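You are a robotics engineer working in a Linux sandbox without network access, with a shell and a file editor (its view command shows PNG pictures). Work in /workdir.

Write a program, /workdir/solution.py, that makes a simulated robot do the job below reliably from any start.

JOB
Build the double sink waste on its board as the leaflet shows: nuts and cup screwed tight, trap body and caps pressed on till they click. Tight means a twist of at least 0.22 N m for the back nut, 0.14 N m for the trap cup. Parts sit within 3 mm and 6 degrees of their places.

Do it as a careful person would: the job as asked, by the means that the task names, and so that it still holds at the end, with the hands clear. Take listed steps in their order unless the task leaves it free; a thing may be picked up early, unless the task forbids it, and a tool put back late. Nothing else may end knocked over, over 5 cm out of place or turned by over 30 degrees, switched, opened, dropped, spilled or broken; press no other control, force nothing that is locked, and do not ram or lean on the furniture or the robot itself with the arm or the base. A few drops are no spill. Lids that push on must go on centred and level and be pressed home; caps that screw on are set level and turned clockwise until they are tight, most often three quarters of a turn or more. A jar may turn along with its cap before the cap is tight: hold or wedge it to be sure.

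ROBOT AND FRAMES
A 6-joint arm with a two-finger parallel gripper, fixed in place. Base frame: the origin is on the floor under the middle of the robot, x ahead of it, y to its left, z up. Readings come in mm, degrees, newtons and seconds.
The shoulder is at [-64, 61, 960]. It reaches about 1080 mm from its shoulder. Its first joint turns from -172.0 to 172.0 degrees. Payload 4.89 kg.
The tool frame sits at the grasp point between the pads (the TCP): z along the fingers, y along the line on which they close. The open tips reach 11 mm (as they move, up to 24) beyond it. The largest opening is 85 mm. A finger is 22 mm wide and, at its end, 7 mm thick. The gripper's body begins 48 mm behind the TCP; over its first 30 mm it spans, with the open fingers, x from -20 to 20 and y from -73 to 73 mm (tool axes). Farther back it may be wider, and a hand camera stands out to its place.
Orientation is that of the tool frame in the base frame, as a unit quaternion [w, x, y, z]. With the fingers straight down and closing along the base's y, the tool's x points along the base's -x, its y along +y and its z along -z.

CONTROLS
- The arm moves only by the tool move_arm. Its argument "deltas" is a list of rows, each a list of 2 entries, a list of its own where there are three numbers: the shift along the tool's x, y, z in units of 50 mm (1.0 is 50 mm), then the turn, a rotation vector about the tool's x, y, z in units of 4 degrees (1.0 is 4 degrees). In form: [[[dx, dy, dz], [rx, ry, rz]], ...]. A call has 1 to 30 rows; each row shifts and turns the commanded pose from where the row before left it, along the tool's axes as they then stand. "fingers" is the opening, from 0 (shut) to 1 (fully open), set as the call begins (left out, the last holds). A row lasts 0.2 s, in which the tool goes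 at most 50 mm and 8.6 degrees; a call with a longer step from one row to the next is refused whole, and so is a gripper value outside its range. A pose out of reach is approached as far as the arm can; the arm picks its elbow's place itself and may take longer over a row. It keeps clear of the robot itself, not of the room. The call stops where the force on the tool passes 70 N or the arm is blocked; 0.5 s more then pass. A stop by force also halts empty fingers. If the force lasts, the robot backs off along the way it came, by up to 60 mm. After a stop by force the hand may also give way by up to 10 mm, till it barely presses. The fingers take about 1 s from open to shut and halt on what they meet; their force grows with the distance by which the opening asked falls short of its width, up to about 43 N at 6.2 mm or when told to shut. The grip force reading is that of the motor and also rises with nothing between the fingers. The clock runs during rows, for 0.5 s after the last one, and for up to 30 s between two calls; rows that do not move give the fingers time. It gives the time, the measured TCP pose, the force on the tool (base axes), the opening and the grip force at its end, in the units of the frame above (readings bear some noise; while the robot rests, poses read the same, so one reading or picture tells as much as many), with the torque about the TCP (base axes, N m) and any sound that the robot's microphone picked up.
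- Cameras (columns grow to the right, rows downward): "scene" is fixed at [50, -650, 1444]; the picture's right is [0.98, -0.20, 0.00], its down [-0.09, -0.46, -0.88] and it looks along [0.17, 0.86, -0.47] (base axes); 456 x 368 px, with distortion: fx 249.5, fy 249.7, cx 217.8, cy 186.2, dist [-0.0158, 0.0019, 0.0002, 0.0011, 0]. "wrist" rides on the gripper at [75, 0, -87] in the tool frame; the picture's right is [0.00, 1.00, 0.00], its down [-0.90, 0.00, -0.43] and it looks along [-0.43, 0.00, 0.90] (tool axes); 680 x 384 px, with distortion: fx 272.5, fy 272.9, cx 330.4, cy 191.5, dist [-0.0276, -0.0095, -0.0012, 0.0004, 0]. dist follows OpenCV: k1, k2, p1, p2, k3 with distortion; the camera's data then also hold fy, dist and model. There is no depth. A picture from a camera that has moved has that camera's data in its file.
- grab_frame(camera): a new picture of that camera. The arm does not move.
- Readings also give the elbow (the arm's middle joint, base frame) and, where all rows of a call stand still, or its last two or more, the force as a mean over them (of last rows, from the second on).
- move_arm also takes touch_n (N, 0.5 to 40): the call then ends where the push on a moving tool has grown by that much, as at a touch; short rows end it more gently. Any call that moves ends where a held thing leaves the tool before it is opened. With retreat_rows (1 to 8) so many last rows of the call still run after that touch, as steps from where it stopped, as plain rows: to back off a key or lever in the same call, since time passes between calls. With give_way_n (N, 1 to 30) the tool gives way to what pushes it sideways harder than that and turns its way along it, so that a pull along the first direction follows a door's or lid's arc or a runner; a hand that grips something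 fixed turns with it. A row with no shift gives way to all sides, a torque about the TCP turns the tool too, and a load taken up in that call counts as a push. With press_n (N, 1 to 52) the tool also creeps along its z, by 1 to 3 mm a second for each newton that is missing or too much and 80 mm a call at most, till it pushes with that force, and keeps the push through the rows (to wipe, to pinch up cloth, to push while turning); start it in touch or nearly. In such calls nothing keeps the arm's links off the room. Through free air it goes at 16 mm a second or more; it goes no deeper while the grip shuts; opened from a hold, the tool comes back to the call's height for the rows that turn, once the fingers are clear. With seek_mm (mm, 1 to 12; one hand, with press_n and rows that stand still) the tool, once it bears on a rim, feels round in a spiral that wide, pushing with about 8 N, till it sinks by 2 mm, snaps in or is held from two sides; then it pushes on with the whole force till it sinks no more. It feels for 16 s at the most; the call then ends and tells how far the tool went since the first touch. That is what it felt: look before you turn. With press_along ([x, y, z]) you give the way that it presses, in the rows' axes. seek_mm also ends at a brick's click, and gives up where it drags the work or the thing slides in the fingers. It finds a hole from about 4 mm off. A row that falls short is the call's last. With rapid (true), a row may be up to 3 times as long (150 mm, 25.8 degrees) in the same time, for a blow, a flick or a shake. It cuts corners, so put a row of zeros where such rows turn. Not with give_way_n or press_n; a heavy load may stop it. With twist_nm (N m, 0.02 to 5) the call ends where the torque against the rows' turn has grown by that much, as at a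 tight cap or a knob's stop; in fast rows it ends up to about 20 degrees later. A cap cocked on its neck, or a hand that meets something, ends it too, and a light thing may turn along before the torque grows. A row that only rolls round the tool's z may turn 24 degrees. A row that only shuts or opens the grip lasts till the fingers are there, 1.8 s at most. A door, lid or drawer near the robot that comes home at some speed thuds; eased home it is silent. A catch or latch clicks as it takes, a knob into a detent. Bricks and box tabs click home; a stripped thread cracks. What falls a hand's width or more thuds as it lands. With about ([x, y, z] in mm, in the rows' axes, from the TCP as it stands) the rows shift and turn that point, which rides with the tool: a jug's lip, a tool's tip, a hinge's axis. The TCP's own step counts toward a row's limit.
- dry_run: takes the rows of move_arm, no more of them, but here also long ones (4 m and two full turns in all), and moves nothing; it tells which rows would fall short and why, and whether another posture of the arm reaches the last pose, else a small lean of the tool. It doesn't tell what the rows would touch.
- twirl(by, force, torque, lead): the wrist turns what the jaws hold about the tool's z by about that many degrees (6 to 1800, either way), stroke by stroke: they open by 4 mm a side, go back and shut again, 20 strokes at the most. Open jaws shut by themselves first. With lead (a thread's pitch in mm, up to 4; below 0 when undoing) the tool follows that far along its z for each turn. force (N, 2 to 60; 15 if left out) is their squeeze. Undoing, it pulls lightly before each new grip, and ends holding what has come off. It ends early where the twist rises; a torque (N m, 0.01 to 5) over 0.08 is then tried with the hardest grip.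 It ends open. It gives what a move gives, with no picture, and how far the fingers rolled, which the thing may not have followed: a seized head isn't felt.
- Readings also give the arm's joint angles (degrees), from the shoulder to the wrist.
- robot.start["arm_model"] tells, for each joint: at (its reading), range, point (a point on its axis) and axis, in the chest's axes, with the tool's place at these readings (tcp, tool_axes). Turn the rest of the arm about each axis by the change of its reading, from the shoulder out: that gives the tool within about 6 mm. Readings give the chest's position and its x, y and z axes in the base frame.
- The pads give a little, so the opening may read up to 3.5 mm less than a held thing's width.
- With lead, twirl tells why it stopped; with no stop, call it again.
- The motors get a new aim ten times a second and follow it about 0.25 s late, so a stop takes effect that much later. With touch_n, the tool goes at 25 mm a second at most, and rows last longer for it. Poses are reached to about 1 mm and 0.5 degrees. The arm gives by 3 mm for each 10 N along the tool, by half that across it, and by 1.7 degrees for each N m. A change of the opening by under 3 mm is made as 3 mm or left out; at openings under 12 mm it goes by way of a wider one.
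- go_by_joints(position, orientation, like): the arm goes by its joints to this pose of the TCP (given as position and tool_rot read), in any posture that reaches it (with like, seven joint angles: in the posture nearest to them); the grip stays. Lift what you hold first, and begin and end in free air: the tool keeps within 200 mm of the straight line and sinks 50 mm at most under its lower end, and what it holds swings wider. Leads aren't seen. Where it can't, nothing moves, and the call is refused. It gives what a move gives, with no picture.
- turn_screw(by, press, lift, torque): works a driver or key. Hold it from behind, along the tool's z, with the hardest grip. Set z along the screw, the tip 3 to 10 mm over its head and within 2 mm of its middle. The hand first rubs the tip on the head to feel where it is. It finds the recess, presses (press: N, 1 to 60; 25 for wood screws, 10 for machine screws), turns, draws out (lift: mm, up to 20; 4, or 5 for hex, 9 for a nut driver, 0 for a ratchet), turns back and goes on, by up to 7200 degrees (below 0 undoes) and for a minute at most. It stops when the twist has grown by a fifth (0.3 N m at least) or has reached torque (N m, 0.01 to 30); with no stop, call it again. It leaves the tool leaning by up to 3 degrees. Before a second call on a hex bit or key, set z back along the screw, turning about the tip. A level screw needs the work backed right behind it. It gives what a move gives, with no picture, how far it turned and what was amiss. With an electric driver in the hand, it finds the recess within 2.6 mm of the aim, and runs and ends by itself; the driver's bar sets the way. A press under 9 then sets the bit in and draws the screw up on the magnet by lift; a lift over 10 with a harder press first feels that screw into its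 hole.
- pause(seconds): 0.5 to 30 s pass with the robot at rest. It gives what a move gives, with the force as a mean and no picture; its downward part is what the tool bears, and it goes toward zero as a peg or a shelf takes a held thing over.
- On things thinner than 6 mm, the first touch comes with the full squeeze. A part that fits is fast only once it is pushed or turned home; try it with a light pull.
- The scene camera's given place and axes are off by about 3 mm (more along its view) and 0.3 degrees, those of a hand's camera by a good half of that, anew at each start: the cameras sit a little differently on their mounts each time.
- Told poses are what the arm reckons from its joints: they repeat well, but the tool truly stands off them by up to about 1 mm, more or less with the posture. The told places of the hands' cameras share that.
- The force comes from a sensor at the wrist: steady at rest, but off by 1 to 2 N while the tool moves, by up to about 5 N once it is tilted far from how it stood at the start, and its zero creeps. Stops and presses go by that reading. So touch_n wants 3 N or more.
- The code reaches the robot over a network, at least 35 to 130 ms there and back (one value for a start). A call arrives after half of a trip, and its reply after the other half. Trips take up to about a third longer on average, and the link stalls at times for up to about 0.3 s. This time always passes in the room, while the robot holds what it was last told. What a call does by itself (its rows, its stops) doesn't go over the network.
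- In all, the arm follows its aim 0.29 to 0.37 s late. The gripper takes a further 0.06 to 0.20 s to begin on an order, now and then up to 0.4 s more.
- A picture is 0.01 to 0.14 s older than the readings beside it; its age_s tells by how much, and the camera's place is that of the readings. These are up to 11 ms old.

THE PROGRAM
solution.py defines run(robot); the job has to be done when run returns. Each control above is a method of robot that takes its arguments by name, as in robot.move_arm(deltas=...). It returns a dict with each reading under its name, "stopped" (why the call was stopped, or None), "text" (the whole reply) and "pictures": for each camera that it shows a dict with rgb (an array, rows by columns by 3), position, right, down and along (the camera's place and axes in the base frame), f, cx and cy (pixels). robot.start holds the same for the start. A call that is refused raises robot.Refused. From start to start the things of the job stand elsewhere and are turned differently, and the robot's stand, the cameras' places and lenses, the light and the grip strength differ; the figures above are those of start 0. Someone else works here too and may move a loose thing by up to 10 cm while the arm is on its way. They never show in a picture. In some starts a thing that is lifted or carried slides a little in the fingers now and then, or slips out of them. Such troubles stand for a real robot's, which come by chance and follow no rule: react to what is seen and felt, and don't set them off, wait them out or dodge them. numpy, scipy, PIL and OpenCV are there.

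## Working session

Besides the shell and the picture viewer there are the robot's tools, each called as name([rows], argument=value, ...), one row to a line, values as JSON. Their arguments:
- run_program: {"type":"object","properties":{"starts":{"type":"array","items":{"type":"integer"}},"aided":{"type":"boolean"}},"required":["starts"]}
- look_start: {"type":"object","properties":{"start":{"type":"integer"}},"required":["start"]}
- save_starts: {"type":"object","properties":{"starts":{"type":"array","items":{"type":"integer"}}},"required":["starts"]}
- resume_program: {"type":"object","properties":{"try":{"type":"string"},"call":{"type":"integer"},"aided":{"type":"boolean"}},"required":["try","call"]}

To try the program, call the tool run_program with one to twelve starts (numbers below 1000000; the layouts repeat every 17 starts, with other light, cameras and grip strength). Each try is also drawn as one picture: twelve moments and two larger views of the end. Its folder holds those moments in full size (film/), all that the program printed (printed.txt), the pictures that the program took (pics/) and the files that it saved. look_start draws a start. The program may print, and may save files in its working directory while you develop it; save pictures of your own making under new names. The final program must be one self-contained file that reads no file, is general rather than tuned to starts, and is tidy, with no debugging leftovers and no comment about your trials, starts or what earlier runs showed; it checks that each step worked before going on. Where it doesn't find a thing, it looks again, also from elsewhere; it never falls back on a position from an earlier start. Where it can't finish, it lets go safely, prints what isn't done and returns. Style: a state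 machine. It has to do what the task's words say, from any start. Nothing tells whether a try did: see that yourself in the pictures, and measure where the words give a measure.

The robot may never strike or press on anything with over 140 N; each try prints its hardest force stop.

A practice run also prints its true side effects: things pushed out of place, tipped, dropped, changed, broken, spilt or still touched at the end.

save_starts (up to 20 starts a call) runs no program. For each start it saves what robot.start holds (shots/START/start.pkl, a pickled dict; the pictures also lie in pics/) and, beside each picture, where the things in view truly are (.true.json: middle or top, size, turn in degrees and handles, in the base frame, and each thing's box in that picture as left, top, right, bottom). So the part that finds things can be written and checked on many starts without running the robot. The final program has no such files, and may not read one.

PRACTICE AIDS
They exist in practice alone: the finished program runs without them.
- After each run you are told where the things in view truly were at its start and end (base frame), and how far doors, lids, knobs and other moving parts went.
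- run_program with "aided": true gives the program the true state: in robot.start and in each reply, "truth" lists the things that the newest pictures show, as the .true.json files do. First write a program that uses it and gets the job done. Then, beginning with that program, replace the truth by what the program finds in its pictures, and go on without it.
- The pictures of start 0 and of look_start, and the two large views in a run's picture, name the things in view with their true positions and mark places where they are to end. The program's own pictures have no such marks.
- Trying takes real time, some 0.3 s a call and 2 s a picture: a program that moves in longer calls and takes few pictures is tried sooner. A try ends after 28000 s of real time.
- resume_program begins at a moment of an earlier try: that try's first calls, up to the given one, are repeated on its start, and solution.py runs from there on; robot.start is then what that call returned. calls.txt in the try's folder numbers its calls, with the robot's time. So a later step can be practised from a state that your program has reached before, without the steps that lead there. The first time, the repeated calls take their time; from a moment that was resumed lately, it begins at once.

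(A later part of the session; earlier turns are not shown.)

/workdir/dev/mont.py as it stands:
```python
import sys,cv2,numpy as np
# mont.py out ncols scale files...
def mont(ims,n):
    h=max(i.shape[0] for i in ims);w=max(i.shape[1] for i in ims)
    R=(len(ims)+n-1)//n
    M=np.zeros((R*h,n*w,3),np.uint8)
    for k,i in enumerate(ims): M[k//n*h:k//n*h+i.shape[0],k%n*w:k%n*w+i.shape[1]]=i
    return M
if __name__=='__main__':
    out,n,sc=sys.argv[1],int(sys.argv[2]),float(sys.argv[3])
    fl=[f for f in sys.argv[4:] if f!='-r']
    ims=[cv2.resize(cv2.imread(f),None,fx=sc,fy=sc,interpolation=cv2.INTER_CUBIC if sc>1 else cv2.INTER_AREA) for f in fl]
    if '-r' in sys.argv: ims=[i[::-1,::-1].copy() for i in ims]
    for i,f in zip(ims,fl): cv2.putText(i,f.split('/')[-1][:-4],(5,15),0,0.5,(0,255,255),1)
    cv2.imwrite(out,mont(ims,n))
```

```bash
cd /workdir; cat src/e_job.py; cat dev/hook.py; cat dev/drop.sh; cat dev/e_drop.py
```

```text
# ---------------------------------------------------------------- the job

SURVEY_STOPS = ((-30, 520, 0), (0, 520, 0), (30, 520, 0), (27, 780, 10), (9, 780, 10), (-9, 780, 10), (-27, 780, 10))
LEANS = (0, 10, 15, 20, 25, 30, 35, 40, 45, 50, 55)
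MOST_SETBACKS = 10
FREE_TURN = 1030.0


class Job:
    """The state machine. Each state is a method that returns the next state; None ends the run."""

    def __init__(self, robot):
        self.robot = robot
        self.arm = Arm(robot)
        self.linkage = self.arm.linkage
        self.mount = np.zeros(6)
        self.steps = [(fit, side) for fit in LEAFLET for side in fit.sides]
        self.setbacks = 0
        self.scene = self.palette = self.overview = None
        self.part = self.grip = self.sought = self.last_seen = None
        self.lost = []
        self.moving_aside = False
        self.swing = self.free_turn = 0.0

    def run(self):
        state = self.find_board
        while state:
            try:
                state = state()
            except Setback as setback:
                print(f"{state.__name__}: {setback}")
                self.setbacks += 1
                state = self.recover if self.setbacks <= MOST_SETBACKS and self.palette else self.finish
            except (GiveUp, self.robot.Refused) as reason:
                print(f"{state.__name__}: {reason}")
                state = self.finish if state != self.finish else None
        for fit, _ in self.steps:
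            print(f"not done: {fit.kind.name}")

    @property
    def fit(self):
        return self.steps[0][0]

    @property
    def seat(self):
        return self.scene.seat(*self.steps[0])

    # ------------------------------------------------------------ moving and looking

    def go(self, *goals, **options):
        if not self.arm.move(*goals, **options):
            raise Setback(f"the arm did not get through: {self.arm.stopped or 'out of reach'}")

    def travel(self, goal, gap=None):
        """Goes to the goal over everything in between, setting the opening on the way."""
        arm = self.arm
        grip = self.grip if arm.holding else None
        route = self.scene.plan_route(arm.aim, goal, max(arm.gap, gap or 0), grip)
        for k, (before, pose) in enumerate(zip([arm.aim] + route, route[:-1])):
            if k == 2 or np.linalg.norm(pose.at - before.at) > 0.5:
                self.go(pose, step=30 if grip else 45, gap=gap if k == 2 else None)
        if np.linalg.norm(goal.at - route[-2].at) > 0.5:
            self.go(goal, step=10, touch_n=10)

    def lower(self, goal, touch=5, step=4):
        """Goes down to the goal, making up for the arm's slack. Tells whether something was met on the way."""
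        arm = self.arm
        slack, turn = arm.aim.at - arm.pose.at, arm.aim.yaw - arm.pose.yaw
        goal = goal.moved(slack, turn)
        return not arm.move(goal.raised_to(max(goal.at[2], arm.aim.at[2] - 3)), goal, step=step, touch_n=touch)

    def rise(self, height):
        arm = self.arm
        goal = arm.aim.raised_to(arm.pose.at[2] + height)
        while not self.linkage.can_reach(goal, 2) and goal.at[2] > arm.pose.at[2] + 5:
            goal = goal.moved(-5 * UP)
        self.go(goal, step=15)

    def look(self):
        return View(self.arm.picture(), self.arm.pose, self.arm.gap, self.mount)

    def polar(self, azimuth, radius, height, lean=0):
        at = at_height(self.linkage.hub + radius * heading(azimuth), USUAL_TABLE_HEIGHT + height)
        return Pose(at, azimuth, lean_toward(azimuth, lean))

    def look_round(self, skew=0):
        views = []
        for azimuth, radius, lean in SURVEY_STOPS:
            pose = self.polar(self.linkage.azimuth(self.scene.middle) + azimuth + skew, radius, 295, lean)
            if not views and self.scene.edge is not None:
                self.travel(pose, FULL_GAP)
            self.go(pose)
            views.append(self.look())
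        return views

    def look_at(self, point, height, skew, stand_back=0.0):
        """A view of the point from this height above the table, the hand turned by skew from straight outward."""
        yaw = self.linkage.swing(point) + skew
        pose = Pose(at_height(point, self.scene.table + height) - stand_back * heading(yaw), yaw)
        self.travel(self.scene.above_all(pose), FULL_GAP)
        return self.look()

    def masked(self, views, but=None):
        return [view.without(self.scene.parts(but)) for view in views]

    def inspect(self, guess):
        """Looks at a part from all sides, to tell how it lies. None if there is no such part."""
        height = guess.kind.height + 105
        views = [self.look_at(guess.centre, height, skew, height / 2) for skew in range(-150, 151, 60)]
        return fit_any_way(guess.kind, self.masked(views), self.palette, at_height(guess.centre, self.scene.table))

    def locate(self, part):
        """Puts right the place of a part that lies under the hand. Tells how far off it was."""
        sighting = fit_part(part, self.masked([self.look()], but=part), self.palette)
        shift = apart(sighting.part.centre, part.centre)
        if sighting.share < 0.5 or shift > 9:
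            raise Setback(f"the {part.kind.name} is not where it was")
        part.foot, part.yaw = sighting.part.foot, sighting.part.yaw
        return shift

    def feel_top(self, pose, top, gap, doubt=5.0):
        """Height of what the fingertips land on near this top; None if there is nothing."""
        arm, pose = self.arm, pose.raised_to(top + tip_reach(gap))
        self.go(pose.raised_to(arm.aim.at[2]), gap=gap)
        if not (self.lower(pose.moved(doubt * UP), step=5) or self.lower(pose.moved(-doubt * UP), 4, 2)):
            return None
        return arm.pose.at[2] - tip_reach(gap)

    # ------------------------------------------------------------ states: finding things

    def find_board(self):
        arm, linkage = self.arm, self.linkage
        start = linkage.azimuth(arm.pose.at)
        table = table_direction(self.robot.start["pictures"], linkage.hub)
        stops = [(skew, radius) for skew in (0, -15, 15, -35, 35, -60, 60, -90, 90) for radius in (720, 620)]
        self.go(arm.aim.raised_to(USUAL_TABLE_HEIGHT + 380), gap=FULL_GAP)
        for skew, radius in stops:
            azimuth = np.clip((start if table is None else table) + skew, -150, 150)
            here, reach = linkage.azimuth(arm.aim.at), apart(arm.aim.at, linkage.hub)
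            self.go(*[self.polar(here + share * (azimuth - here), reach + share * (radius - reach), 380)
                      for share in np.linspace(0, 1, 2 + int(abs(azimuth - here) / 20))])
            self.overview = self.look()
            tops = spot_wastes(self.overview)
            if tops is not None and self.measure_board(tops):
                return self.survey
        raise GiveUp("the board is not to be seen")

    def measure_board(self, tops):
        """Looks at both wastes from close by and from three sides, then feels their height."""
        arm, back, views = self.arm, Scene(self.linkage, tops).back, []
        overhead = self.linkage.within_reach(Pose(tops.mean(0) + 230 * UP, back))
        self.go(overhead)
        for point, height, turn in ((tops.mean(0), 110, 0), (tops[0], 70, 0), (tops[0], 70, -120), (tops[1], 70, -120),
                                    (tops[1], 70, 0), (tops[1], 70, 120), (tops[0], 70, 120), (tops[0], 70, 0)):
            self.go(Pose(point + height * UP, back + turn))
            views.append(self.look())
        tops, self.mount, share = calibrate(views, tops)
        rim = None
        if share > 0.7 and abs(apart(*tops) - WASTE_SPACING) < 3:
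            rim = self.feel_top(Pose(tops[0], back + 90), tops[0][2], 26, doubt=14)
        self.rise(100)
        self.go(overhead, gap=FULL_GAP)
        if rim is None:
            self.mount = np.zeros(6)
            return False
        self.mount[2] = tops[0][2] - 0.5 - rim
        tops[:, 2] = rim
        self.scene = Scene(self.linkage, tops)
        self.overview.remount(self.mount)
        self.palette = Palette(self.overview, np.array([self.scene.point(0, side, BOARD_HEIGHT) for side in range(-45, 46, 3)]))
        return True

    def survey(self):
        scene = self.scene
        views = self.look_round() + [self.overview]
        scene.leaflet = find_leaflet(views, self.palette, scene.middle, scene.back)
        scene.edge = find_table_edge(views, self.palette, scene.middle)
        for kind in KINDS:
            for sighting in find_parts([Part(kind, scene.middle)], self.masked(views), self.palette, 560, scene.is_open):
                if not scene.missing(kind):
                    break
                if sighting.share < 0.85 or kind is BODY:
                    close = [self.look_at(sighting.part.foot, kind.height + 100, skew) for skew in (-45, 45)]
                    sighting = fit_part(sighting.part, self.masked(close), self.palette)
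                if sighting.share > 0.6:
                    scene.loose.append(sighting.part)
        return self.choose

    def search(self):
        """Looks for a missing part, however it lies: first where it was last seen, then farther and farther off."""
        scene, kind = self.scene, self.sought
        last_seen, self.last_seen = self.last_seen, None
        for attempt, skew in enumerate((0, 7, -14, 14)):
            if attempt == 0 and last_seen is not None:
                middle, half_width = at_height(last_seen, scene.table), 220
                views = [self.look_at(middle, 240, turn) for turn in (-90, 0, 90)]
            else:
                middle, half_width, views = scene.middle, 640, self.look_round(skew)
            models = resting_models(kind, middle)
            for sighting in find_parts(models, self.masked(views), self.palette, half_width, scene.is_open)[:2]:
                part = self.inspect(sighting.part)
                if part and scene.is_open(part):
                    scene.loose.append(part)
                    return self.choose
        self.lost.append(kind)
        return self.choose

    # ------------------------------------------------------------ states: building

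    def choose(self):
        """Takes up a part that is toppled, in the way or too far off, else the one for the leaflet's next step."""
        scene = self.scene
        self.part = self.grip = None
        if not self.steps:
            return self.finish
        self.sought = next((kind for kind in KINDS if scene.missing(kind) and kind not in self.lost), None)
        if self.sought:
            return self.search
        awkward = [part for part in scene.loose if not part.upright or scene.in_the_way(part) or not scene.plan_grip(part)]
        wanted = [part for part in scene.loose if part.kind is self.fit.kind]
        if not wanted:
            raise GiveUp(f"the {self.fit.kind.name} is not to be found")
        self.moving_aside = bool(awkward)
        self.part = min(awkward or wanted, key=lambda part: apart(part.foot, self.linkage.hub))
        return self.pick

    def pick(self):
        scene, part, kind = self.scene, self.part, self.part.kind
        plan = None if self.moving_aside else scene.plan_grip(part, self.seat)
        if not plan:
            self.moving_aside = True
            plan = scene.plan_grip(part, leans=LEANS)
        if not plan:
            raise GiveUp(f"there is no way to grip the {kind.name}")
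        yaw, lean, self.swing = plan
        self.last_seen, planned_for = part.centre, part.yaw
        self.travel(hover(grip_pose(part, yaw, lean), part), kind.width + ROOM_ROUND_PART)
        if part.upright:
            self.locate(part)
        pose = grip_pose(part, yaw + (part.yaw - planned_for) * (kind is PIPE), lean)
        self.go_round_part(pose)
        if part.upright and self.locate(part) > 3:
            raise Setback(f"the {kind.name} has moved")
        self.take_hold(pose)
        scene.loose.remove(part)
        self.rise(25)
        return self.set_aside if self.moving_aside else self.put_on

    def go_round_part(self, pose):
        """Lowers the open fingers round the part, from just above it."""
        self.go(hover(pose, self.part).moved(-10 * UP))
        if self.lower(pose, 6 + np.linalg.norm(pose.lean) / 10, 5):
            self.scene.failed_yaws.append(pose.yaw)
            raise Setback(f"the fingers met something on their way down to the {self.part.kind.name}")

    def take_hold(self, pose):
        arm, part, kind = self.arm, self.part, self.part.kind
        arm.set_gap(0)
        if abs(arm.gap - kind.width) > 3:
            self.scene.failed_yaws.append(pose.yaw)
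            raise Setback(f"the grip on the {kind.name} is {arm.gap} mm wide")
        across = arm.axes[:, 1]
        part.foot = part.foot + across * ((arm.pose.at - grip_pose(part, arm.pose.yaw).at) @ across)
        self.grip = Grip(part, Pose(arm.pose.at, arm.pose.yaw, pose.lean))
        arm.holding = True

    def let_go(self):
        kind = self.part.kind
        self.arm.set_gap(kind.width + (9 if kind is GASKET else ROOM_ROUND_PART - 2))
        self.rise(kind.height - kind.grip_level + 12)

    def set_aside(self):
        """Puts the held part on a free place of the table. A toppled one is swung toward upright, and looked at anew."""
        arm, scene = self.arm, self.scene
        grip = self.grip.swung(self.swing, scene.table)
        for _ in range(4):
            pose = scene.plan_spot(grip)
            if pose is None:
                break
            self.travel(self.linkage.within_reach(pose.moved(PIPE.height * UP)))
            touch = 5 + np.linalg.norm(pose.lean) / 20
            if self.lower(pose.moved(15 * UP), touch + 1, 5) or self.lower(pose.moved(-8 * UP), touch, 3):
                if arm.pose.at[2] > pose.at[2] + 7:
                    scene.mark_blocked(grip.part_at(arm.pose))
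                    self.rise(25)
                    continue
            part = grip.part_at(arm.pose)
            self.last_seen = part.centre
            self.let_go()
            if self.part.upright:
                scene.loose.append(Part(part.kind, at_height(part.foot, scene.table), part.yaw))
            return self.choose
        raise GiveUp("there is no free place on the table")

    def put_on(self):
        arm, scene, fit, seat = self.arm, self.scene, self.fit, self.seat
        home = self.grip.pose_for(seat.foot, scene.plan_turn(self.grip, seat))
        rest = home.moved((fit.rest - fit.home) * UP)
        self.travel(home.moved((fit.entry - fit.home + 20) * UP))
        self.go(home.moved((fit.entry - fit.home + 10) * UP), step=5)
        arm.clicked = False
        self.lower(rest.moved((0 if fit.kind is GASKET else -4) * UP), 5, 3)
        for _ in range(2):
            if arm.pose.at[2] > rest.at[2] + 2.5 and fit.kind is not GASKET:
                arm.move(*[arm.aim] * 3, press_n=8, seek_mm=5)
        if arm.pose.at[2] > rest.at[2] + 2.5:
            self.rise(fit.entry - fit.rest + 15)
            raise Setback(f"the {fit.kind.name} does not go on")
        if fit.torque:
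            self.free_turn = FREE_TURN
            return self.screw
        self.let_go()
        return self.square_outlet if fit.kind is BODY else self.check

    def square_outlet(self):
        """Looks whether the trap body's outlet points to the board's back, and turns it while it is still loose."""
        arm, seat = self.arm, self.seat
        body = Part(BODY, seat.foot + (self.fit.rest - self.fit.home) * UP, seat.yaw)
        for _ in range(4):
            self.go(Pose(body.foot + 125 * UP, seat.yaw), gap=FULL_GAP)
            sighting = fit_part(body, self.masked([self.look()]), self.palette, plan=1, height=1)
            error = wrap(sighting.part.yaw - seat.yaw)
            if sighting.share < 0.4:
                break
            if abs(error) < 2.5:
                return self.check
            self.go(hover(grip_pose(body, seat.yaw + error / 2), body), gap=BODY.width + ROOM_ROUND_PART)
            self.lower(grip_pose(body, seat.yaw + error / 2))
            arm.set_gap(0)
            self.go(arm.aim.moved(turn=-error), turn=4)
            self.let_go()
        raise Setback("the outlet does not point to the back")

    def screw(self):
        """Turns the part clockwise, stroke by stroke, till it is tight."""
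        arm, fit, seat = self.arm, self.fit, self.seat
        yaws = self.scene.yaws_at(seat.foot)
        first = grip_pose(Part(fit.kind, seat.foot + 1.5 * UP), yaws[-1])
        for _ in range(8):
            arm.set_gap(fit.kind.width + 11)
            self.go(Pose(first.at, arm.aim.yaw))
            self.go(arm.aim.moved(turn=first.yaw - arm.aim.yaw), turn=20)
            slack = arm.twist
            arm.set_gap(0)
            if abs(arm.gap - fit.kind.width) > 2.5:
                raise Setback(f"the grip on the {fit.kind.name} is {arm.gap} mm wide")
            brisk = np.clip(self.free_turn, 0, arm.aim.yaw - yaws[3])
            self.free_turn -= brisk
            if all(arm.move(Pose(arm.aim.at, yaw), turn=pace, press_n=4, twist_nm=0.12)
                   for yaw, pace in ((arm.aim.yaw - brisk, 8), (yaws[3], 2)) if arm.aim.yaw - yaw > 2):
                continue
            while arm.twist - slack < fit.torque and arm.aim.yaw > yaws[0]:
                arm.move(arm.aim.moved(turn=-2))
            if arm.twist - slack >= fit.torque:
                self.let_go()
                return self.check
        self.let_go()
        raise Setback(f"the {fit.kind.name} does not get tight")

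    def rub_down(self, pose, turn):
        """Rubs round on a gasket that hangs askew on the thread's shoulder, so that it drops."""
        arm = self.arm
        self.feel_top(pose, self.scene.table + SHOULDER_HEIGHT, 43)
        arm.move(arm.aim.moved(turn=turn), turn=6, press_n=6)
        self.rise(self.scene.table + 110 - arm.pose.at[2])

    def check(self):
        """Presses the part home with the fingertips, and feels whether its top is where it belongs."""
        arm, scene, fit, seat = self.arm, self.scene, self.fit, self.seat
        top = seat.foot[2] + fit.kind.height
        pose = Pose(seat.foot, arm.aim.yaw)
        way = np.sign(self.linkage.swing(seat.foot) - pose.yaw) or 1
        for attempt, turn in enumerate((0, 60, 120, 30, 90, 150)):
            if attempt and fit.kind is GASKET:
                self.rub_down(pose.moved(turn=way * turn), -way * 60)
            felt = self.feel_top(pose.moved(turn=way * turn), top, fit.feel_gap)
            there = felt is not None and felt > top - 2.5
            if there and fit.push:
                arm.move(*[arm.aim] * 10, press_n=fit.push * (1 + 0.1 * attempt))
                felt = arm.pose.at[2] - tip_reach(arm.gap)
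            self.rise(max(15, scene.table + 110 - arm.pose.at[2]))
            if not there:
                break
            if felt < top + 2 and (arm.clicked or not fit.clicks):
                scene.built.append(seat)
                self.steps.pop(0)
                self.setbacks, self.last_seen, scene.failed_yaws = 0, None, []
                return self.choose
        raise Setback(f"the {fit.kind.name} is not home")

    def recover(self):
        """Frees the hand after a setback, and forgets where the part was."""
        arm, scene, part = self.arm, self.scene, self.part
        if arm.holding:
            return self.set_aside
        if part is None:
            self.rise(40)
            return self.choose
        if part in scene.loose:
            scene.loose.remove(part)
        if self.grip:
            self.last_seen = arm.pose.at
        arm.set_gap(max(arm.gap, part.kind.width + ROOM_ROUND_PART))
        self.rise(max(PIPE.height / 2, scene.table + 130 - arm.pose.at[2]))
        near_seat = self.grip and part.kind is self.fit.kind and apart(arm.pose.at, self.seat.foot) < 60
        return self.take_off if near_seat else self.choose

    def take_off(self):
        """Feels for the part on its seat. Unless a light pull finds it fast, it is taken off for a fresh start."""
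        arm, scene, fit, seat, kind = self.arm, self.scene, self.fit, self.seat, self.fit.kind
        top, yaw = seat.foot[2] + kind.height, self.linkage.swing(seat.foot)
        above = at_height(seat.foot, top + fit.entry - fit.home + 45)
        for turn in (-45, 45):
            self.travel(Pose(above, yaw + turn), fit.feel_gap)
            felt = self.feel_top(arm.aim, top, fit.feel_gap)
            self.go(arm.aim.raised_to(above[2]))
            if felt is None or felt < top - 2.5:
                return self.choose
        self.part = Part(kind, at_height(seat.foot, felt - kind.height), seat.yaw)
        self.swing = self.free_turn = 0
        plan = scene.plan_grip(self.part)
        if plan and kind is not GASKET:
            pose = grip_pose(self.part, plan[0])
            self.go(pose.raised_to(above[2]), gap=kind.width + ROOM_ROUND_PART)
            self.go_round_part(pose)
            self.take_hold(pose)
            if arm.move(arm.aim.moved((fit.entry - fit.home + 15) * UP), step=2, touch_n=12):
                return self.set_aside
            arm.clicked = True
            self.let_go()
        return self.screw if fit.torque else self.check

    def finish(self):
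        """Puts down whatever is still held and takes the hand clear."""
        arm = self.arm
        try:
            if arm.holding:
                self.set_aside()
        except (Setback, GiveUp, self.robot.Refused):
            if arm.holding:
                arm.holding = False
                arm.move(arm.aim.raised_to(self.scene.table), step=5, touch_n=6)
            arm.set_gap(self.part.kind.width + ROOM_ROUND_PART)
        arm.move(self.linkage.within_reach(arm.aim.raised_to(max(arm.aim.at[2], USUAL_TABLE_HEIGHT + 340))))
        return None


def run(robot):
    Job(robot).run()


# ---- development logging
import pickle, time as _time, traceback
np.set_printoptions(suppress=True,precision=1,linewidth=200)
LOG=[]; TR=open('trace.txt','w'); JOB=[None]; NCALL=[0]; AIDED=[False]
def tr(*a): print(*a,file=TR,flush=True)
def _truth(o):
    J=JOB[0]; T=o.get('truth')
    if not T or J is None or J.part is None: return ''
    c=[t for t in T if t['name']==J.part.kind.name]
    return ' | '.join(f"{t['centre']} z{t['foot_top_z']} tilt {t['tilt']} yaw {t['yaw']}" for t in c)
def _picture(self):
    o=self.robot.grab_frame(camera='wrist'); P=o['pictures']['wrist']; NCALL[0]+=1; self._listen(o)
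    J=JOB[0]
    LOG.append(dict(P,rgb=cv2.imencode('.png',P['rgb'])[1],at=self.pose.at.copy(),yaw=self.pose.yaw,lean=self.pose.lean.copy(),truth=o.get('truth'),gap=self.gap,tag=getattr(J,'_state',''),call=NCALL[0],holding=self.holding,
        part=J and J.part and (J.part.kind.name,J.part.foot.copy(),J.part.yaw)))
    tr(f'{NCALL[0]:4d} PIC {len(LOG)-1}',_truth(o)); return P
Arm.picture=_picture
_read0=Arm._read
def _read(self,o):
    _read0(self,o); self._o=o
Arm._read=_read
_send0=Arm._send
def _send(self,rows,gap=None,**kw):
    try: _send0(self,rows,gap,**kw)
    finally:
        o=self._o; NCALL[0]+=1
        ex={k:v for k,v in o.items() if k not in('time_s','position','force','moment','finger_gap','finger_force','stopped','text','pictures','tool_rot','joint angles','elbow','chest position','chest axes','truth','arm_model',"joints allow a turn about the tool's z of",'mean force') and not k.startswith('stopped in')}
        st=self.stopped.replace('the force on the tool changed by as much as was asked','TOUCH').replace("; the commanded pose now lies on the row's line, as far along as the tool got",'').replace('; the commanded pose now is the measured one','').replace('; the commanded pose is now the measured one','').replace('stopped in ','')
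        tr(f"{NCALL[0]:4d} {o['time_s']:6.1f} n{len(rows):<2d}",o['position'],f"y{self.pose.yaw:.1f} l{np.linalg.norm(self.pose.lean):.1f}",'F',self.force,f'Mz {self.twist} g {self.gap}',{**kw,**({} if gap is None else {'gap':gap})} or '',st,ex or '')
Arm._send=_send
def _wrap(name,state=True):
    f=getattr(Job,name)
    def g(self,*a,**k):
        JOB[0]=self
        if state: self._state=name; tr('==',name,self.part.kind.name if self.part else '',_ps(self.part) if self.part and name=='pick' else '')
        try: r=f(self,*a,**k)
        except (Setback,GiveUp) as e:
            if state: tr('!!',type(e).__name__,e)
            raise
        if not state: tr('   ->',name,r if not isinstance(r,float) else round(r,2), self.part.foot if self.part and name=='locate' else '')
        return r
    g.__name__=name; setattr(Job,name,g)
for _n in STATES: _wrap(_n)
for _n in ('locate','feel_top'): _wrap(_n,False)
_lower0=Job.lower
def _lower(self,goal,*a,**k):
    if self.arm.holding and AIDED[0] and self.part.upright:
        self.arm.picture(); e=self.grip.part_at(self.arm.pose); T=[t for t in LOG[-1]['truth'] if t['name']==e.kind.name]
        if T:
            t=min(T,key=lambda t:apart(t['centre'],e.foot)); c=np.array(t['centre'],float); c[2]-=e.kind.height/2; y=t['yaw']+90*(e.kind is BODY)
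            if e.kind is BODY: c-=14.5*heading(y)
            tr('   INHAND',e.kind.name,'tool xyz',(c-e.foot)@self.arm.axes,'tilt',t['tilt'],'yaw',round((y-e.yaw+90)%180-90,1) if e.kind.period else '')
    sl=self.arm.aim.at-self.arm.pose.at; r=_lower0(self,goal,*a,**k)
    tr('   lower slack',sl.round(2).tolist(),'err',(self.arm.pose.at-goal.at).round(2).tolist(),r); return r
Job.lower=_lower
_fit0=fit_part
def fit_part(guess,views,*a,**k):
    r=_fit0(guess,views,*a,**k)
    tr('   fit',guess.kind.name,r.part.foot,f'yaw {r.part.yaw:.1f} share {r.share:.2f}')
    return r
def _ps(p): return 'None' if p is None else f'{p.kind.name} centre {p.centre} bottom {p.bottom:.1f} tilt {p.tilt:.0f} dir {bearing(p.axes[:,2]):.0f} yaw {p.yaw:.0f}'
_any0=fit_any_way
def fit_any_way(kind,views,palette,middle):
    r=_any0(kind,views,palette,middle); T=[t for P in LOG[-6:] for t in P['truth'] or [] if t['name']==kind.name]
    t=T and min(T,key=lambda t:apart(t['centre'],middle))
    LOG[-1]['inspect']=(kind.name,middle.copy(),[(p.kind.name,p.foot.copy(),p.yaw,p.tipped.copy()) for p in JOB[0].scene.parts()],t)
    tr('   ANY',_ps(r),'TRUE',t and (t['centre'],t['tilt'],t['foot_top_z'])); return r
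_fp0=find_parts
def find_parts(models,views,palette,half_width,is_open):
    r=_fp0(models,views,palette,half_width,is_open)
    if len(models)>1:
        LOG[-1]['search']=(models[0].kind.name,models[0].foot.copy(),half_width,len(views),[(p.kind.name,p.foot.copy(),p.yaw,p.tipped.copy()) for p in JOB[0].scene.parts()])
        for x in r[:4]: tr('   cand',_ps(x.part),f'{x.share:.2f}')
    return r
_pg0=Scene.plan_grip
def _pg(self,part,*a,**k):
    r=_pg0(self,part,*a,**k)
    if not part.upright and part in self.loose: tr('   plan',r and np.round(r))
    return r
Scene.plan_grip=_pg
def run(robot):
    J=Job(robot); JOB[0]=J; AIDED[0]=bool(robot.start.get('truth'))
    try: J.run()
    except Exception: tr(traceback.format_exc()); print(traceback.format_exc())
    pickle.dump(dict(pics=LOG,mount=J.mount,tops=J.scene and np.array([w.foot+75*UP for w in J.scene.wastes]),model={k:robot.start[k] for k in('arm_model','chest position')}),open('log.pkl','wb'))
    print('calls',NCALL[0],'time',J.arm._o['time_s'],'cpu',round(_time.process_time()))
#!/bin/bash
cd /workdir; dev/build.sh; sed -i 's/^        for fit, _ in self.steps:/        for fit, _ in []:/' solution.py; cat dev/e_drop.py >> solution.py
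[ -n "$1" ] && sed -i "s/^ORDER=.*/ORDER=($1,)/" solution.py; true

ORDER=(TUBE,CAP,CUP,BODY,CAP,PIPE)
def run(robot):
    J=Job(robot); JOB[0]=J; a=J.arm; AIDED[0]=True; todo=list(ORDER); choose0=J.choose; rng=[None]; last=[None]
    def drop():
        sc=J.scene; rng[0]=rng[0] or np.random.default_rng(int(abs(100*sum(p.foot[0] for p in sc.loose))))
        r=rng[0]; kind=todo.pop(0)
        c=[p for p in sc.loose if p.kind is kind]
        if not c: return choose
        J.part=p=c[r.integers(len(c))]; J.moving_aside=True; J._state='drop'
        J.pick()
        fit=[f for f in LEAFLET if f.kind is kind][0]; seat=sc.seat(fit,fit.sides[0])
        z=a.pose.at[2]-25+min(fit.entry+20,r.uniform(70,130))
        a.holding=False
        J.go(J.linkage.within_reach(a.aim.raised_to(z)))
        d=unit(at_height(seat.foot-p.foot,0)); start=a.pose.at.copy()
        goal=J.linkage.within_reach(Pose(a.aim.at+r.uniform(0,40)*d,a.aim.yaw,lean_toward(r.uniform(0,360),r.uniform(10,25))))
        a.move(sc.above_all(goal)); a.set_gap(85); a.set_gap(85)
        tr('DROPPED',kind.name); print('drop',kind.name,a._o['time_s']); J.setbacks=0
        J.last_seen=a.pose.at; J.grip=None
        return choose
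    def choose():
        nxt=choose0()
        if nxt==J.pick and not J.moving_aside or nxt==J.finish:
            return drop if todo else J.finish
        return nxt
    J.choose=choose
    try: J.run()
    except Exception: tr(traceback.format_exc()); print(traceback.format_exc())
    pickle.dump(dict(pics=LOG,mount=J.mount,tops=np.array([w.foot+75*UP for w in J.scene.wastes]),model={k:robot.start[k] for k in('arm_model','chest position')}),open('log.pkl','wb'))
    print('lost',[k.name for k in J.lost],'calls',NCALL[0],'time',J.arm._o['time_s'],'cpu',round(_time.process_time()))
```

```bash
cd /workdir; cat /tmp/sv.py; echo ------; cat /tmp/pl.py; echo -----; cat dev/data.py; for r in 038_start56 038_start59 038_start60; do echo "#### $r"; cat runs/$r/printed.txt; sed -n '/DROPPED/,$p' runs/$r/trace.txt | grep "DROPPED\|ANY\|plan\|!!\|== set_aside" | cut -c1-220; done
```

```text
import sys,time; sys.path.insert(0,'/workdir/dev')
from data import *
def sets(k):
    for n in range(k,17,2):
        d=dataset(n); V=[P['view'] for P in d['pics'] if P['tag'] in('survey','over')]; pal=palette_of(d)
        true=[true_part(t) for t in d['things'] if t['name']!='leaflet']
        yield n,V,pal,true,Scene(Linkage(MODEL),d['tops'])
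    for run in sorted(glob.glob('/workdir/runs/03[0-5]*/log.pkl'))[k::2]:
        run=run.split('/')[-2]
        if run<'028' or run[:3] in('029','030'): continue
        try: d=runviews(run)
        except Exception as e: continue
        S=[P for P in d['pics'] if P['tag']=='survey'][:7]
        if len(S)<7 or not S[0]['truth']: continue
        T={}
        for P in d['pics'][:16]:
            for t in P['truth'] or []:
                if t['name'] in BY: T[(t['name'],tuple(np.round(np.array(t['centre'])/10)))]=t
        yield run,[P['view'] for P in S]+[d['over']],d['pal'],[true_part(t) for t in T.values()],d['scene']
MODEL=load('/workdir/runs/028_start51/log.pkl')['model']
for n,V,pal,true,sc in sets(int(sys.argv[1])):
    t0=time.time(); sc.leaflet=find_leaflet(V,pal,sc.middle,sc.back); sc.edge=find_table_edge(V,pal,sc.middle); s=''
    for k in KINDS:
        F=find_parts([Part(k,sc.middle)],[v.without(sc.parts()) for v in V],pal,560,sc.is_open)
        for i,x in enumerate(F):
            f,q=x.part,x.share
            e=min(apart(f.foot,t.foot) for t in true if t.kind is k)
            if i<k.count: s+=' %s%s'%('' if q>.85 else k.name.split()[-1][:4]+' %.2f'%q,'' if e<3 else k.name+'!!%.0f'%e)
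            elif q>.4: s+=' [x%s%.2f%s]'%(k.name.split()[-1][:4],q,' TRUE' if e<5 else '')
        if len(F)<k.count: s+=' MISSING '+k.name
        sc.loose+=[t for t in true if t.kind is k]
    print(n,'%.0fs'%(time.time()-t0),' '.join(s.split()),flush=True)
------
import sys,time; sys.path.insert(0,'/workdir/dev')
from data import *
for n in range(17):
    d=dataset(n); st=pickle.load(open(f'/workdir/shots/{n}/start.pkl','rb')); K=Linkage(st); t0=time.time()
    tops=d['tops'].copy(); tops[:,2]=797; S=Scene(K,tops)
    V=[P['view'] for P in d['pics'] if P['tag'] in('survey','over')]; pal=palette_of(d)
    S.leaflet=find_leaflet(V,pal,S.middle,S.back)
    S.edge=find_table_edge(V,pal,S.middle)
    S.loose=[true_part(t) for t in d['things'] if t['name']!='leaflet']; s=''
    E=(np.c_[S.edge[:,0],np.zeros(len(S.edge))]-S.middle)@rotation(S.back*UP); s+=' edge %s %s'%(E.min(0)[:2].round(),E.max(0)[:2].round())
    for p in list(S.loose):
        g=S.plan_grip(p); w=S.in_the_way(p)
        if g is None or w:
            g=S.plan_grip(p,leans=(0,10,15,20,25,30,35,40,45,50,55))
            s+=f'\n    {p.kind.name} way={w} {g and (round(g[0]),g[1])}'
            if g:
                G=Grip(p,grip_pose(p,*g)); s+=' room %.0f'%clearance(K.balls(G.pose,p.kind.width+13),S.pillars(p)); sp=S.plan_spot(G)
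                if sp is None: s+=' NO SPOT'; continue
                R=S.plan_route(hover(G.pose,p.kind),G.pose_for(sp[0]+20*UP,sp[1]),p.kind.width,G)
                s+=' from %s to %s %d z %.0f n%d'%(((p.foot-S.middle)@rotation(S.back*UP))[:2].round(),((sp[0]-S.middle)@rotation(S.back*UP))[:2].round(),sp[1],R[0].at[2],len(R)); p.foot=sp[0]; p.yaw+=sp[1]
    s+='\n   '
    for f in LEAFLET:
        for side in f.sides:
            seat=S.seat(f,side); p=min([p for p in S.loose if p.kind is f.kind],key=lambda p:apart(p.foot,seat.foot))
            g=S.plan_grip(p,seat)
            if g is None: s+=' NOGRIP '+p.kind.name; continue
            G=Grip(p,grip_pose(p,*g)); tn=S.plan_turn(G,seat)
            R=S.plan_route(hover(G.pose,p.kind),G.pose_for(at_height(seat.foot,720+f.entry+14),tn),p.kind.width,G)
            s+=' %s r%.0f +%.0f%s'%(p.kind.name.split()[-1][:3],clearance(K.balls(G.pose,p.kind.width+13),S.pillars(p)),R[0].at[2]-R[-1].at[2],'d' if len(R)>3 else '')
            S.loose.remove(p); S.built.append(seat)
    print(n,'%.0fs'%(time.time()-t0),s,flush=True)
-----
import sys,glob,pickle,numpy as np,cv2,os
sys.path.insert(0,'/workdir/dev')
from mont import mont
_src=''.join(open(f).read() for f in sorted(glob.glob('/workdir/src/*.py')))
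open(f'/tmp/S_mod{os.getpid()}.py','w').write(_src); os.replace(f'/tmp/S_mod{os.getpid()}.py','/tmp/S_mod.py'); sys.path.insert(0,'/tmp'); sys.dont_write_bytecode=True; cv2.setNumThreads(1)
from S_mod import *
np.set_printoptions(suppress=True,precision=2,linewidth=200)
def load(path):
    d=pickle.load(open(path,'rb'))
    for P in d['pics']: P['rgb']=cv2.imdecode(P['rgb'],1)
    return d
def dataset(n):
    d=load(sorted(glob.glob(f'/workdir/runs/02[0-3]_start{n+34}/log.pkl'))[-1])
    d['mount']=d['mount'].copy(); d['mount'][2]=d['tops'][0][2]-795.5; d['tops'][:,2]=795.5
    for P in d['pics']: P['view']=View(P,Pose(P['at'],P['yaw'],P['lean']),P['gap'],d['mount'])
    a,b=d['tops']; mid=(a+b)/2; back=bearing(b-a)+90; azb=bearing(mid-d['hub']); d['back']=azb+wrap(2*(back-azb))/2; d['mid']=mid
    return d
def axis_of(t):
    c=np.array(t['centre'],float); c[2]=t['foot_top_z'][0]
    if t['name']=='trap body': c-=14.5*heading(t['yaw']+90)
    return c
BY={k.name:k for k in KINDS}
def true_part(t): return Part(BY[t['name']],axis_of(t),t['yaw']+(90 if t['name']=='trap body' else 0))
def overlay(v,part,size=(120,120),z=3,gain=1.2):
    rows=outline(part.kind.rods,part.from_base(v.eye),2.5); px=v.project(part.to_base(rows[:,0])); c=np.round((px.min(0)+px.max(0))/2)
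    im=cv2.getRectSubPix(v.rgb,size,tuple(c))[...,::-1]; im=cv2.resize(im,None,fx=z,fy=z,interpolation=cv2.INTER_CUBIC); im=(im*gain).clip(0,255).astype(np.uint8)
    for p in px:
        q=(p-c+(np.array(size)-1)/2+.5)*z-.5; cv2.circle(im,tuple(np.round(q*16).astype(int)),14,(0,0,255),-1,cv2.LINE_AA,4)
    return im[::-1,::-1].copy()
def palette_of(d):
    a,b=d['tops']; return Palette(d['pics'][0]['view'],a+np.linspace(.3,.7,25)[:,None]*(b-a)-57.5*UP)
def runviews(run):
    d=load(f'/workdir/runs/{run}/log.pkl')
    for P in d['pics']: P['view']=View(P,Pose(P['at'],P['yaw'],P['lean']),P['gap'],d['mount'])
    d['scene']=Scene(Linkage(d['model']),d['tops']); s=d['scene']
    d['over']=d['pics'][max(i for i,P in enumerate(d['pics']) if P['tag']=='find_board')-8]['view']
    d['pal']=Palette(d['over'],np.array([s.point(0, side, BOARD_HEIGHT) for side in range(-45, 46, 3)]))
    return d
#### 038_start56
drop twin pipe 122.6
drop back nut 441.3
drop gasket 507.4
drop seal ring 568.6
drop trap body 627.5
drop blanking cap 870.2
pick: there is no way to grip the blanking cap
lost [] calls 382 time 917.9 cpu 237
DROPPED twin pipe
   ANY twin pipe centre [719.2 273.2 744.9] bottom 719.6 tilt 90 dir -4 yaw 86 TRUE ([719.0, 273.0, 745.0], 90, [720.0, 770.0])
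   plan [-4.  0. -0.]
== set_aside twin pipe 
   ANY twin pipe centre [587.4 675.9 744.6] bottom 719.6 tilt 91 dir -60 yaw 30 TRUE ([588.0, 676.0, 745.0], 90, [720.0, 770.0])
   plan [-60.  45. -91.]
== set_aside twin pipe 
   ANY twin pipe centre [609.8 640.5 765.6] bottom 719.6 tilt 0 dir 0 yaw 1 TRUE ([610.0, 640.0, 766.0], 0, [720.0, 812.0])
DROPPED back nut
   ANY back nut centre [595.5 494.6 727.1] bottom 719.6 tilt 0 dir 0 yaw -0 TRUE ([596.0, 494.0, 727.0], 0, [720.0, 735.0])
DROPPED gasket
   ANY gasket centre [693.3 -28.3 723.6] bottom 719.6 tilt 0 dir 0 yaw 0 TRUE ([693.0, -29.0, 724.0], 0, [720.0, 728.0])
DROPPED seal ring
   ANY seal ring centre [526.4 532.  723.6] bottom 719.6 tilt 0 dir 0 yaw 0 TRUE ([526.0, 532.0, 724.0], 0, [720.0, 728.0])
DROPPED trap body
   ANY trap body centre [703.7 515.6 749. ] bottom 719.6 tilt 90 dir 25 yaw 115 TRUE ([710.0, 503.0, 745.0], 90, [706.0, 785.0])
   plan [25.  0. -0.]
== set_aside trap body 
   ANY trap body centre [702.5 523.4 748.9] bottom 719.6 tilt 90 dir 113 yaw 203 TRUE ([715.0, 529.0, 745.0], 90, [706.0, 784.0])
   plan [113.  35. -90.]
== set_aside trap body 
   ANY trap body centre [685.  550.3 753.6] bottom 719.6 tilt 0 dir 0 yaw 5 TRUE ([700.0, 551.0, 754.0], 0, [720.0, 788.0])
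DROPPED blanking cap
   ANY blanking cap centre [538.1 237.7 730.8] bottom 719.6 tilt 12 dir 122 yaw 0 TRUE ([538.0, 238.0, 729.0], 0, [720.0, 738.0])
   plan None
!! GiveUp there is no way to grip the blanking cap
#### 038_start59
drop twin pipe 151.4
set_aside: there is no free place on the table
lost [] calls 102 time 280.1 cpu 189
DROPPED twin pipe
   ANY twin pipe centre [836.5 300.5 744.5] bottom 719.3 tilt 91 dir -10 yaw 80 TRUE ([837.0, 301.0, 745.0], 90, [720.0, 770.0])
   plan [-10.   0.  -1.]
== set_aside twin pipe 
!! GiveUp there is no free place on the table
== set_aside twin pipe 
!! GiveUp there is no free place on the table
#### 038_start60
drop twin pipe 150.1
drop back nut 249.5
drop gasket 311.3
drop seal ring 370.7
drop trap body 429.6
drop blanking cap 501.9
drop dip tube 875.3
pick: there is no way to grip the dip tube
lost ['blanking cap'] calls 470 time 917.3 cpu 179
DROPPED twin pipe
   ANY twin pipe centre [ 558.1 -587.8  765.6] bottom 719.6 tilt 0 dir 0 yaw 43 TRUE ([559.0, -588.0, 766.0], 0, [720.0, 812.0])
DROPPED back nut
   ANY back nut centre [ 132.4 -729.1  727.1] bottom 719.6 tilt 0 dir 0 yaw 0 TRUE ([134.0, -730.0, 727.0], 0, [720.0, 735.0])
DROPPED gasket
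   ANY gasket centre [ 329.8 -484.2  723.6] bottom 719.6 tilt 0 dir 0 yaw -0 TRUE ([331.0, -485.0, 724.0], 0, [720.0, 728.0])
DROPPED seal ring
   ANY seal ring centre [ 442.3 -393.5  723.6] bottom 719.6 tilt 0 dir 0 yaw 0 TRUE ([443.0, -394.0, 724.0], 0, [720.0, 728.0])
DROPPED trap body
   ANY trap body centre [ 636.  -305.9  753.6] bottom 719.6 tilt 0 dir 0 yaw -25 TRUE ([650.0, -312.0, 754.0], 0, [720.0, 788.0])
DROPPED blanking cap
   ANY None TRUE ([707.0, 233.0, 13.0], 87, [-1.0, 27.0])
   ANY None TRUE ([388.0, -474.0, 729.0], 0, [720.0, 738.0])
   ANY None TRUE ([388.0, -474.0, 729.0], 0, [720.0, 738.0])
   ANY None TRUE ([388.0, -474.0, 729.0], 0, [720.0, 738.0])
   ANY None TRUE ([707.0, 233.0, 13.0], 87, [-1.0, 27.0])
   ANY None TRUE ([707.0, 233.0, 13.0], 87, [-1.0, 27.0])
   ANY None TRUE ([388.0, -474.0, 729.0], 0, [720.0, 738.0])
   ANY None TRUE ([388.0, -474.0, 729.0], 0, [720.0, 738.0])
DROPPED dip tube
   ANY dip tube centre [ 352.3 -554.5  733.9] bottom 719.6 tilt 90 dir 47 yaw 137 TRUE ([353.0, -555.0, 734.0], 90, [715.0, 754.0])
   plan None
!! GiveUp there is no way to grip the dip tube
```

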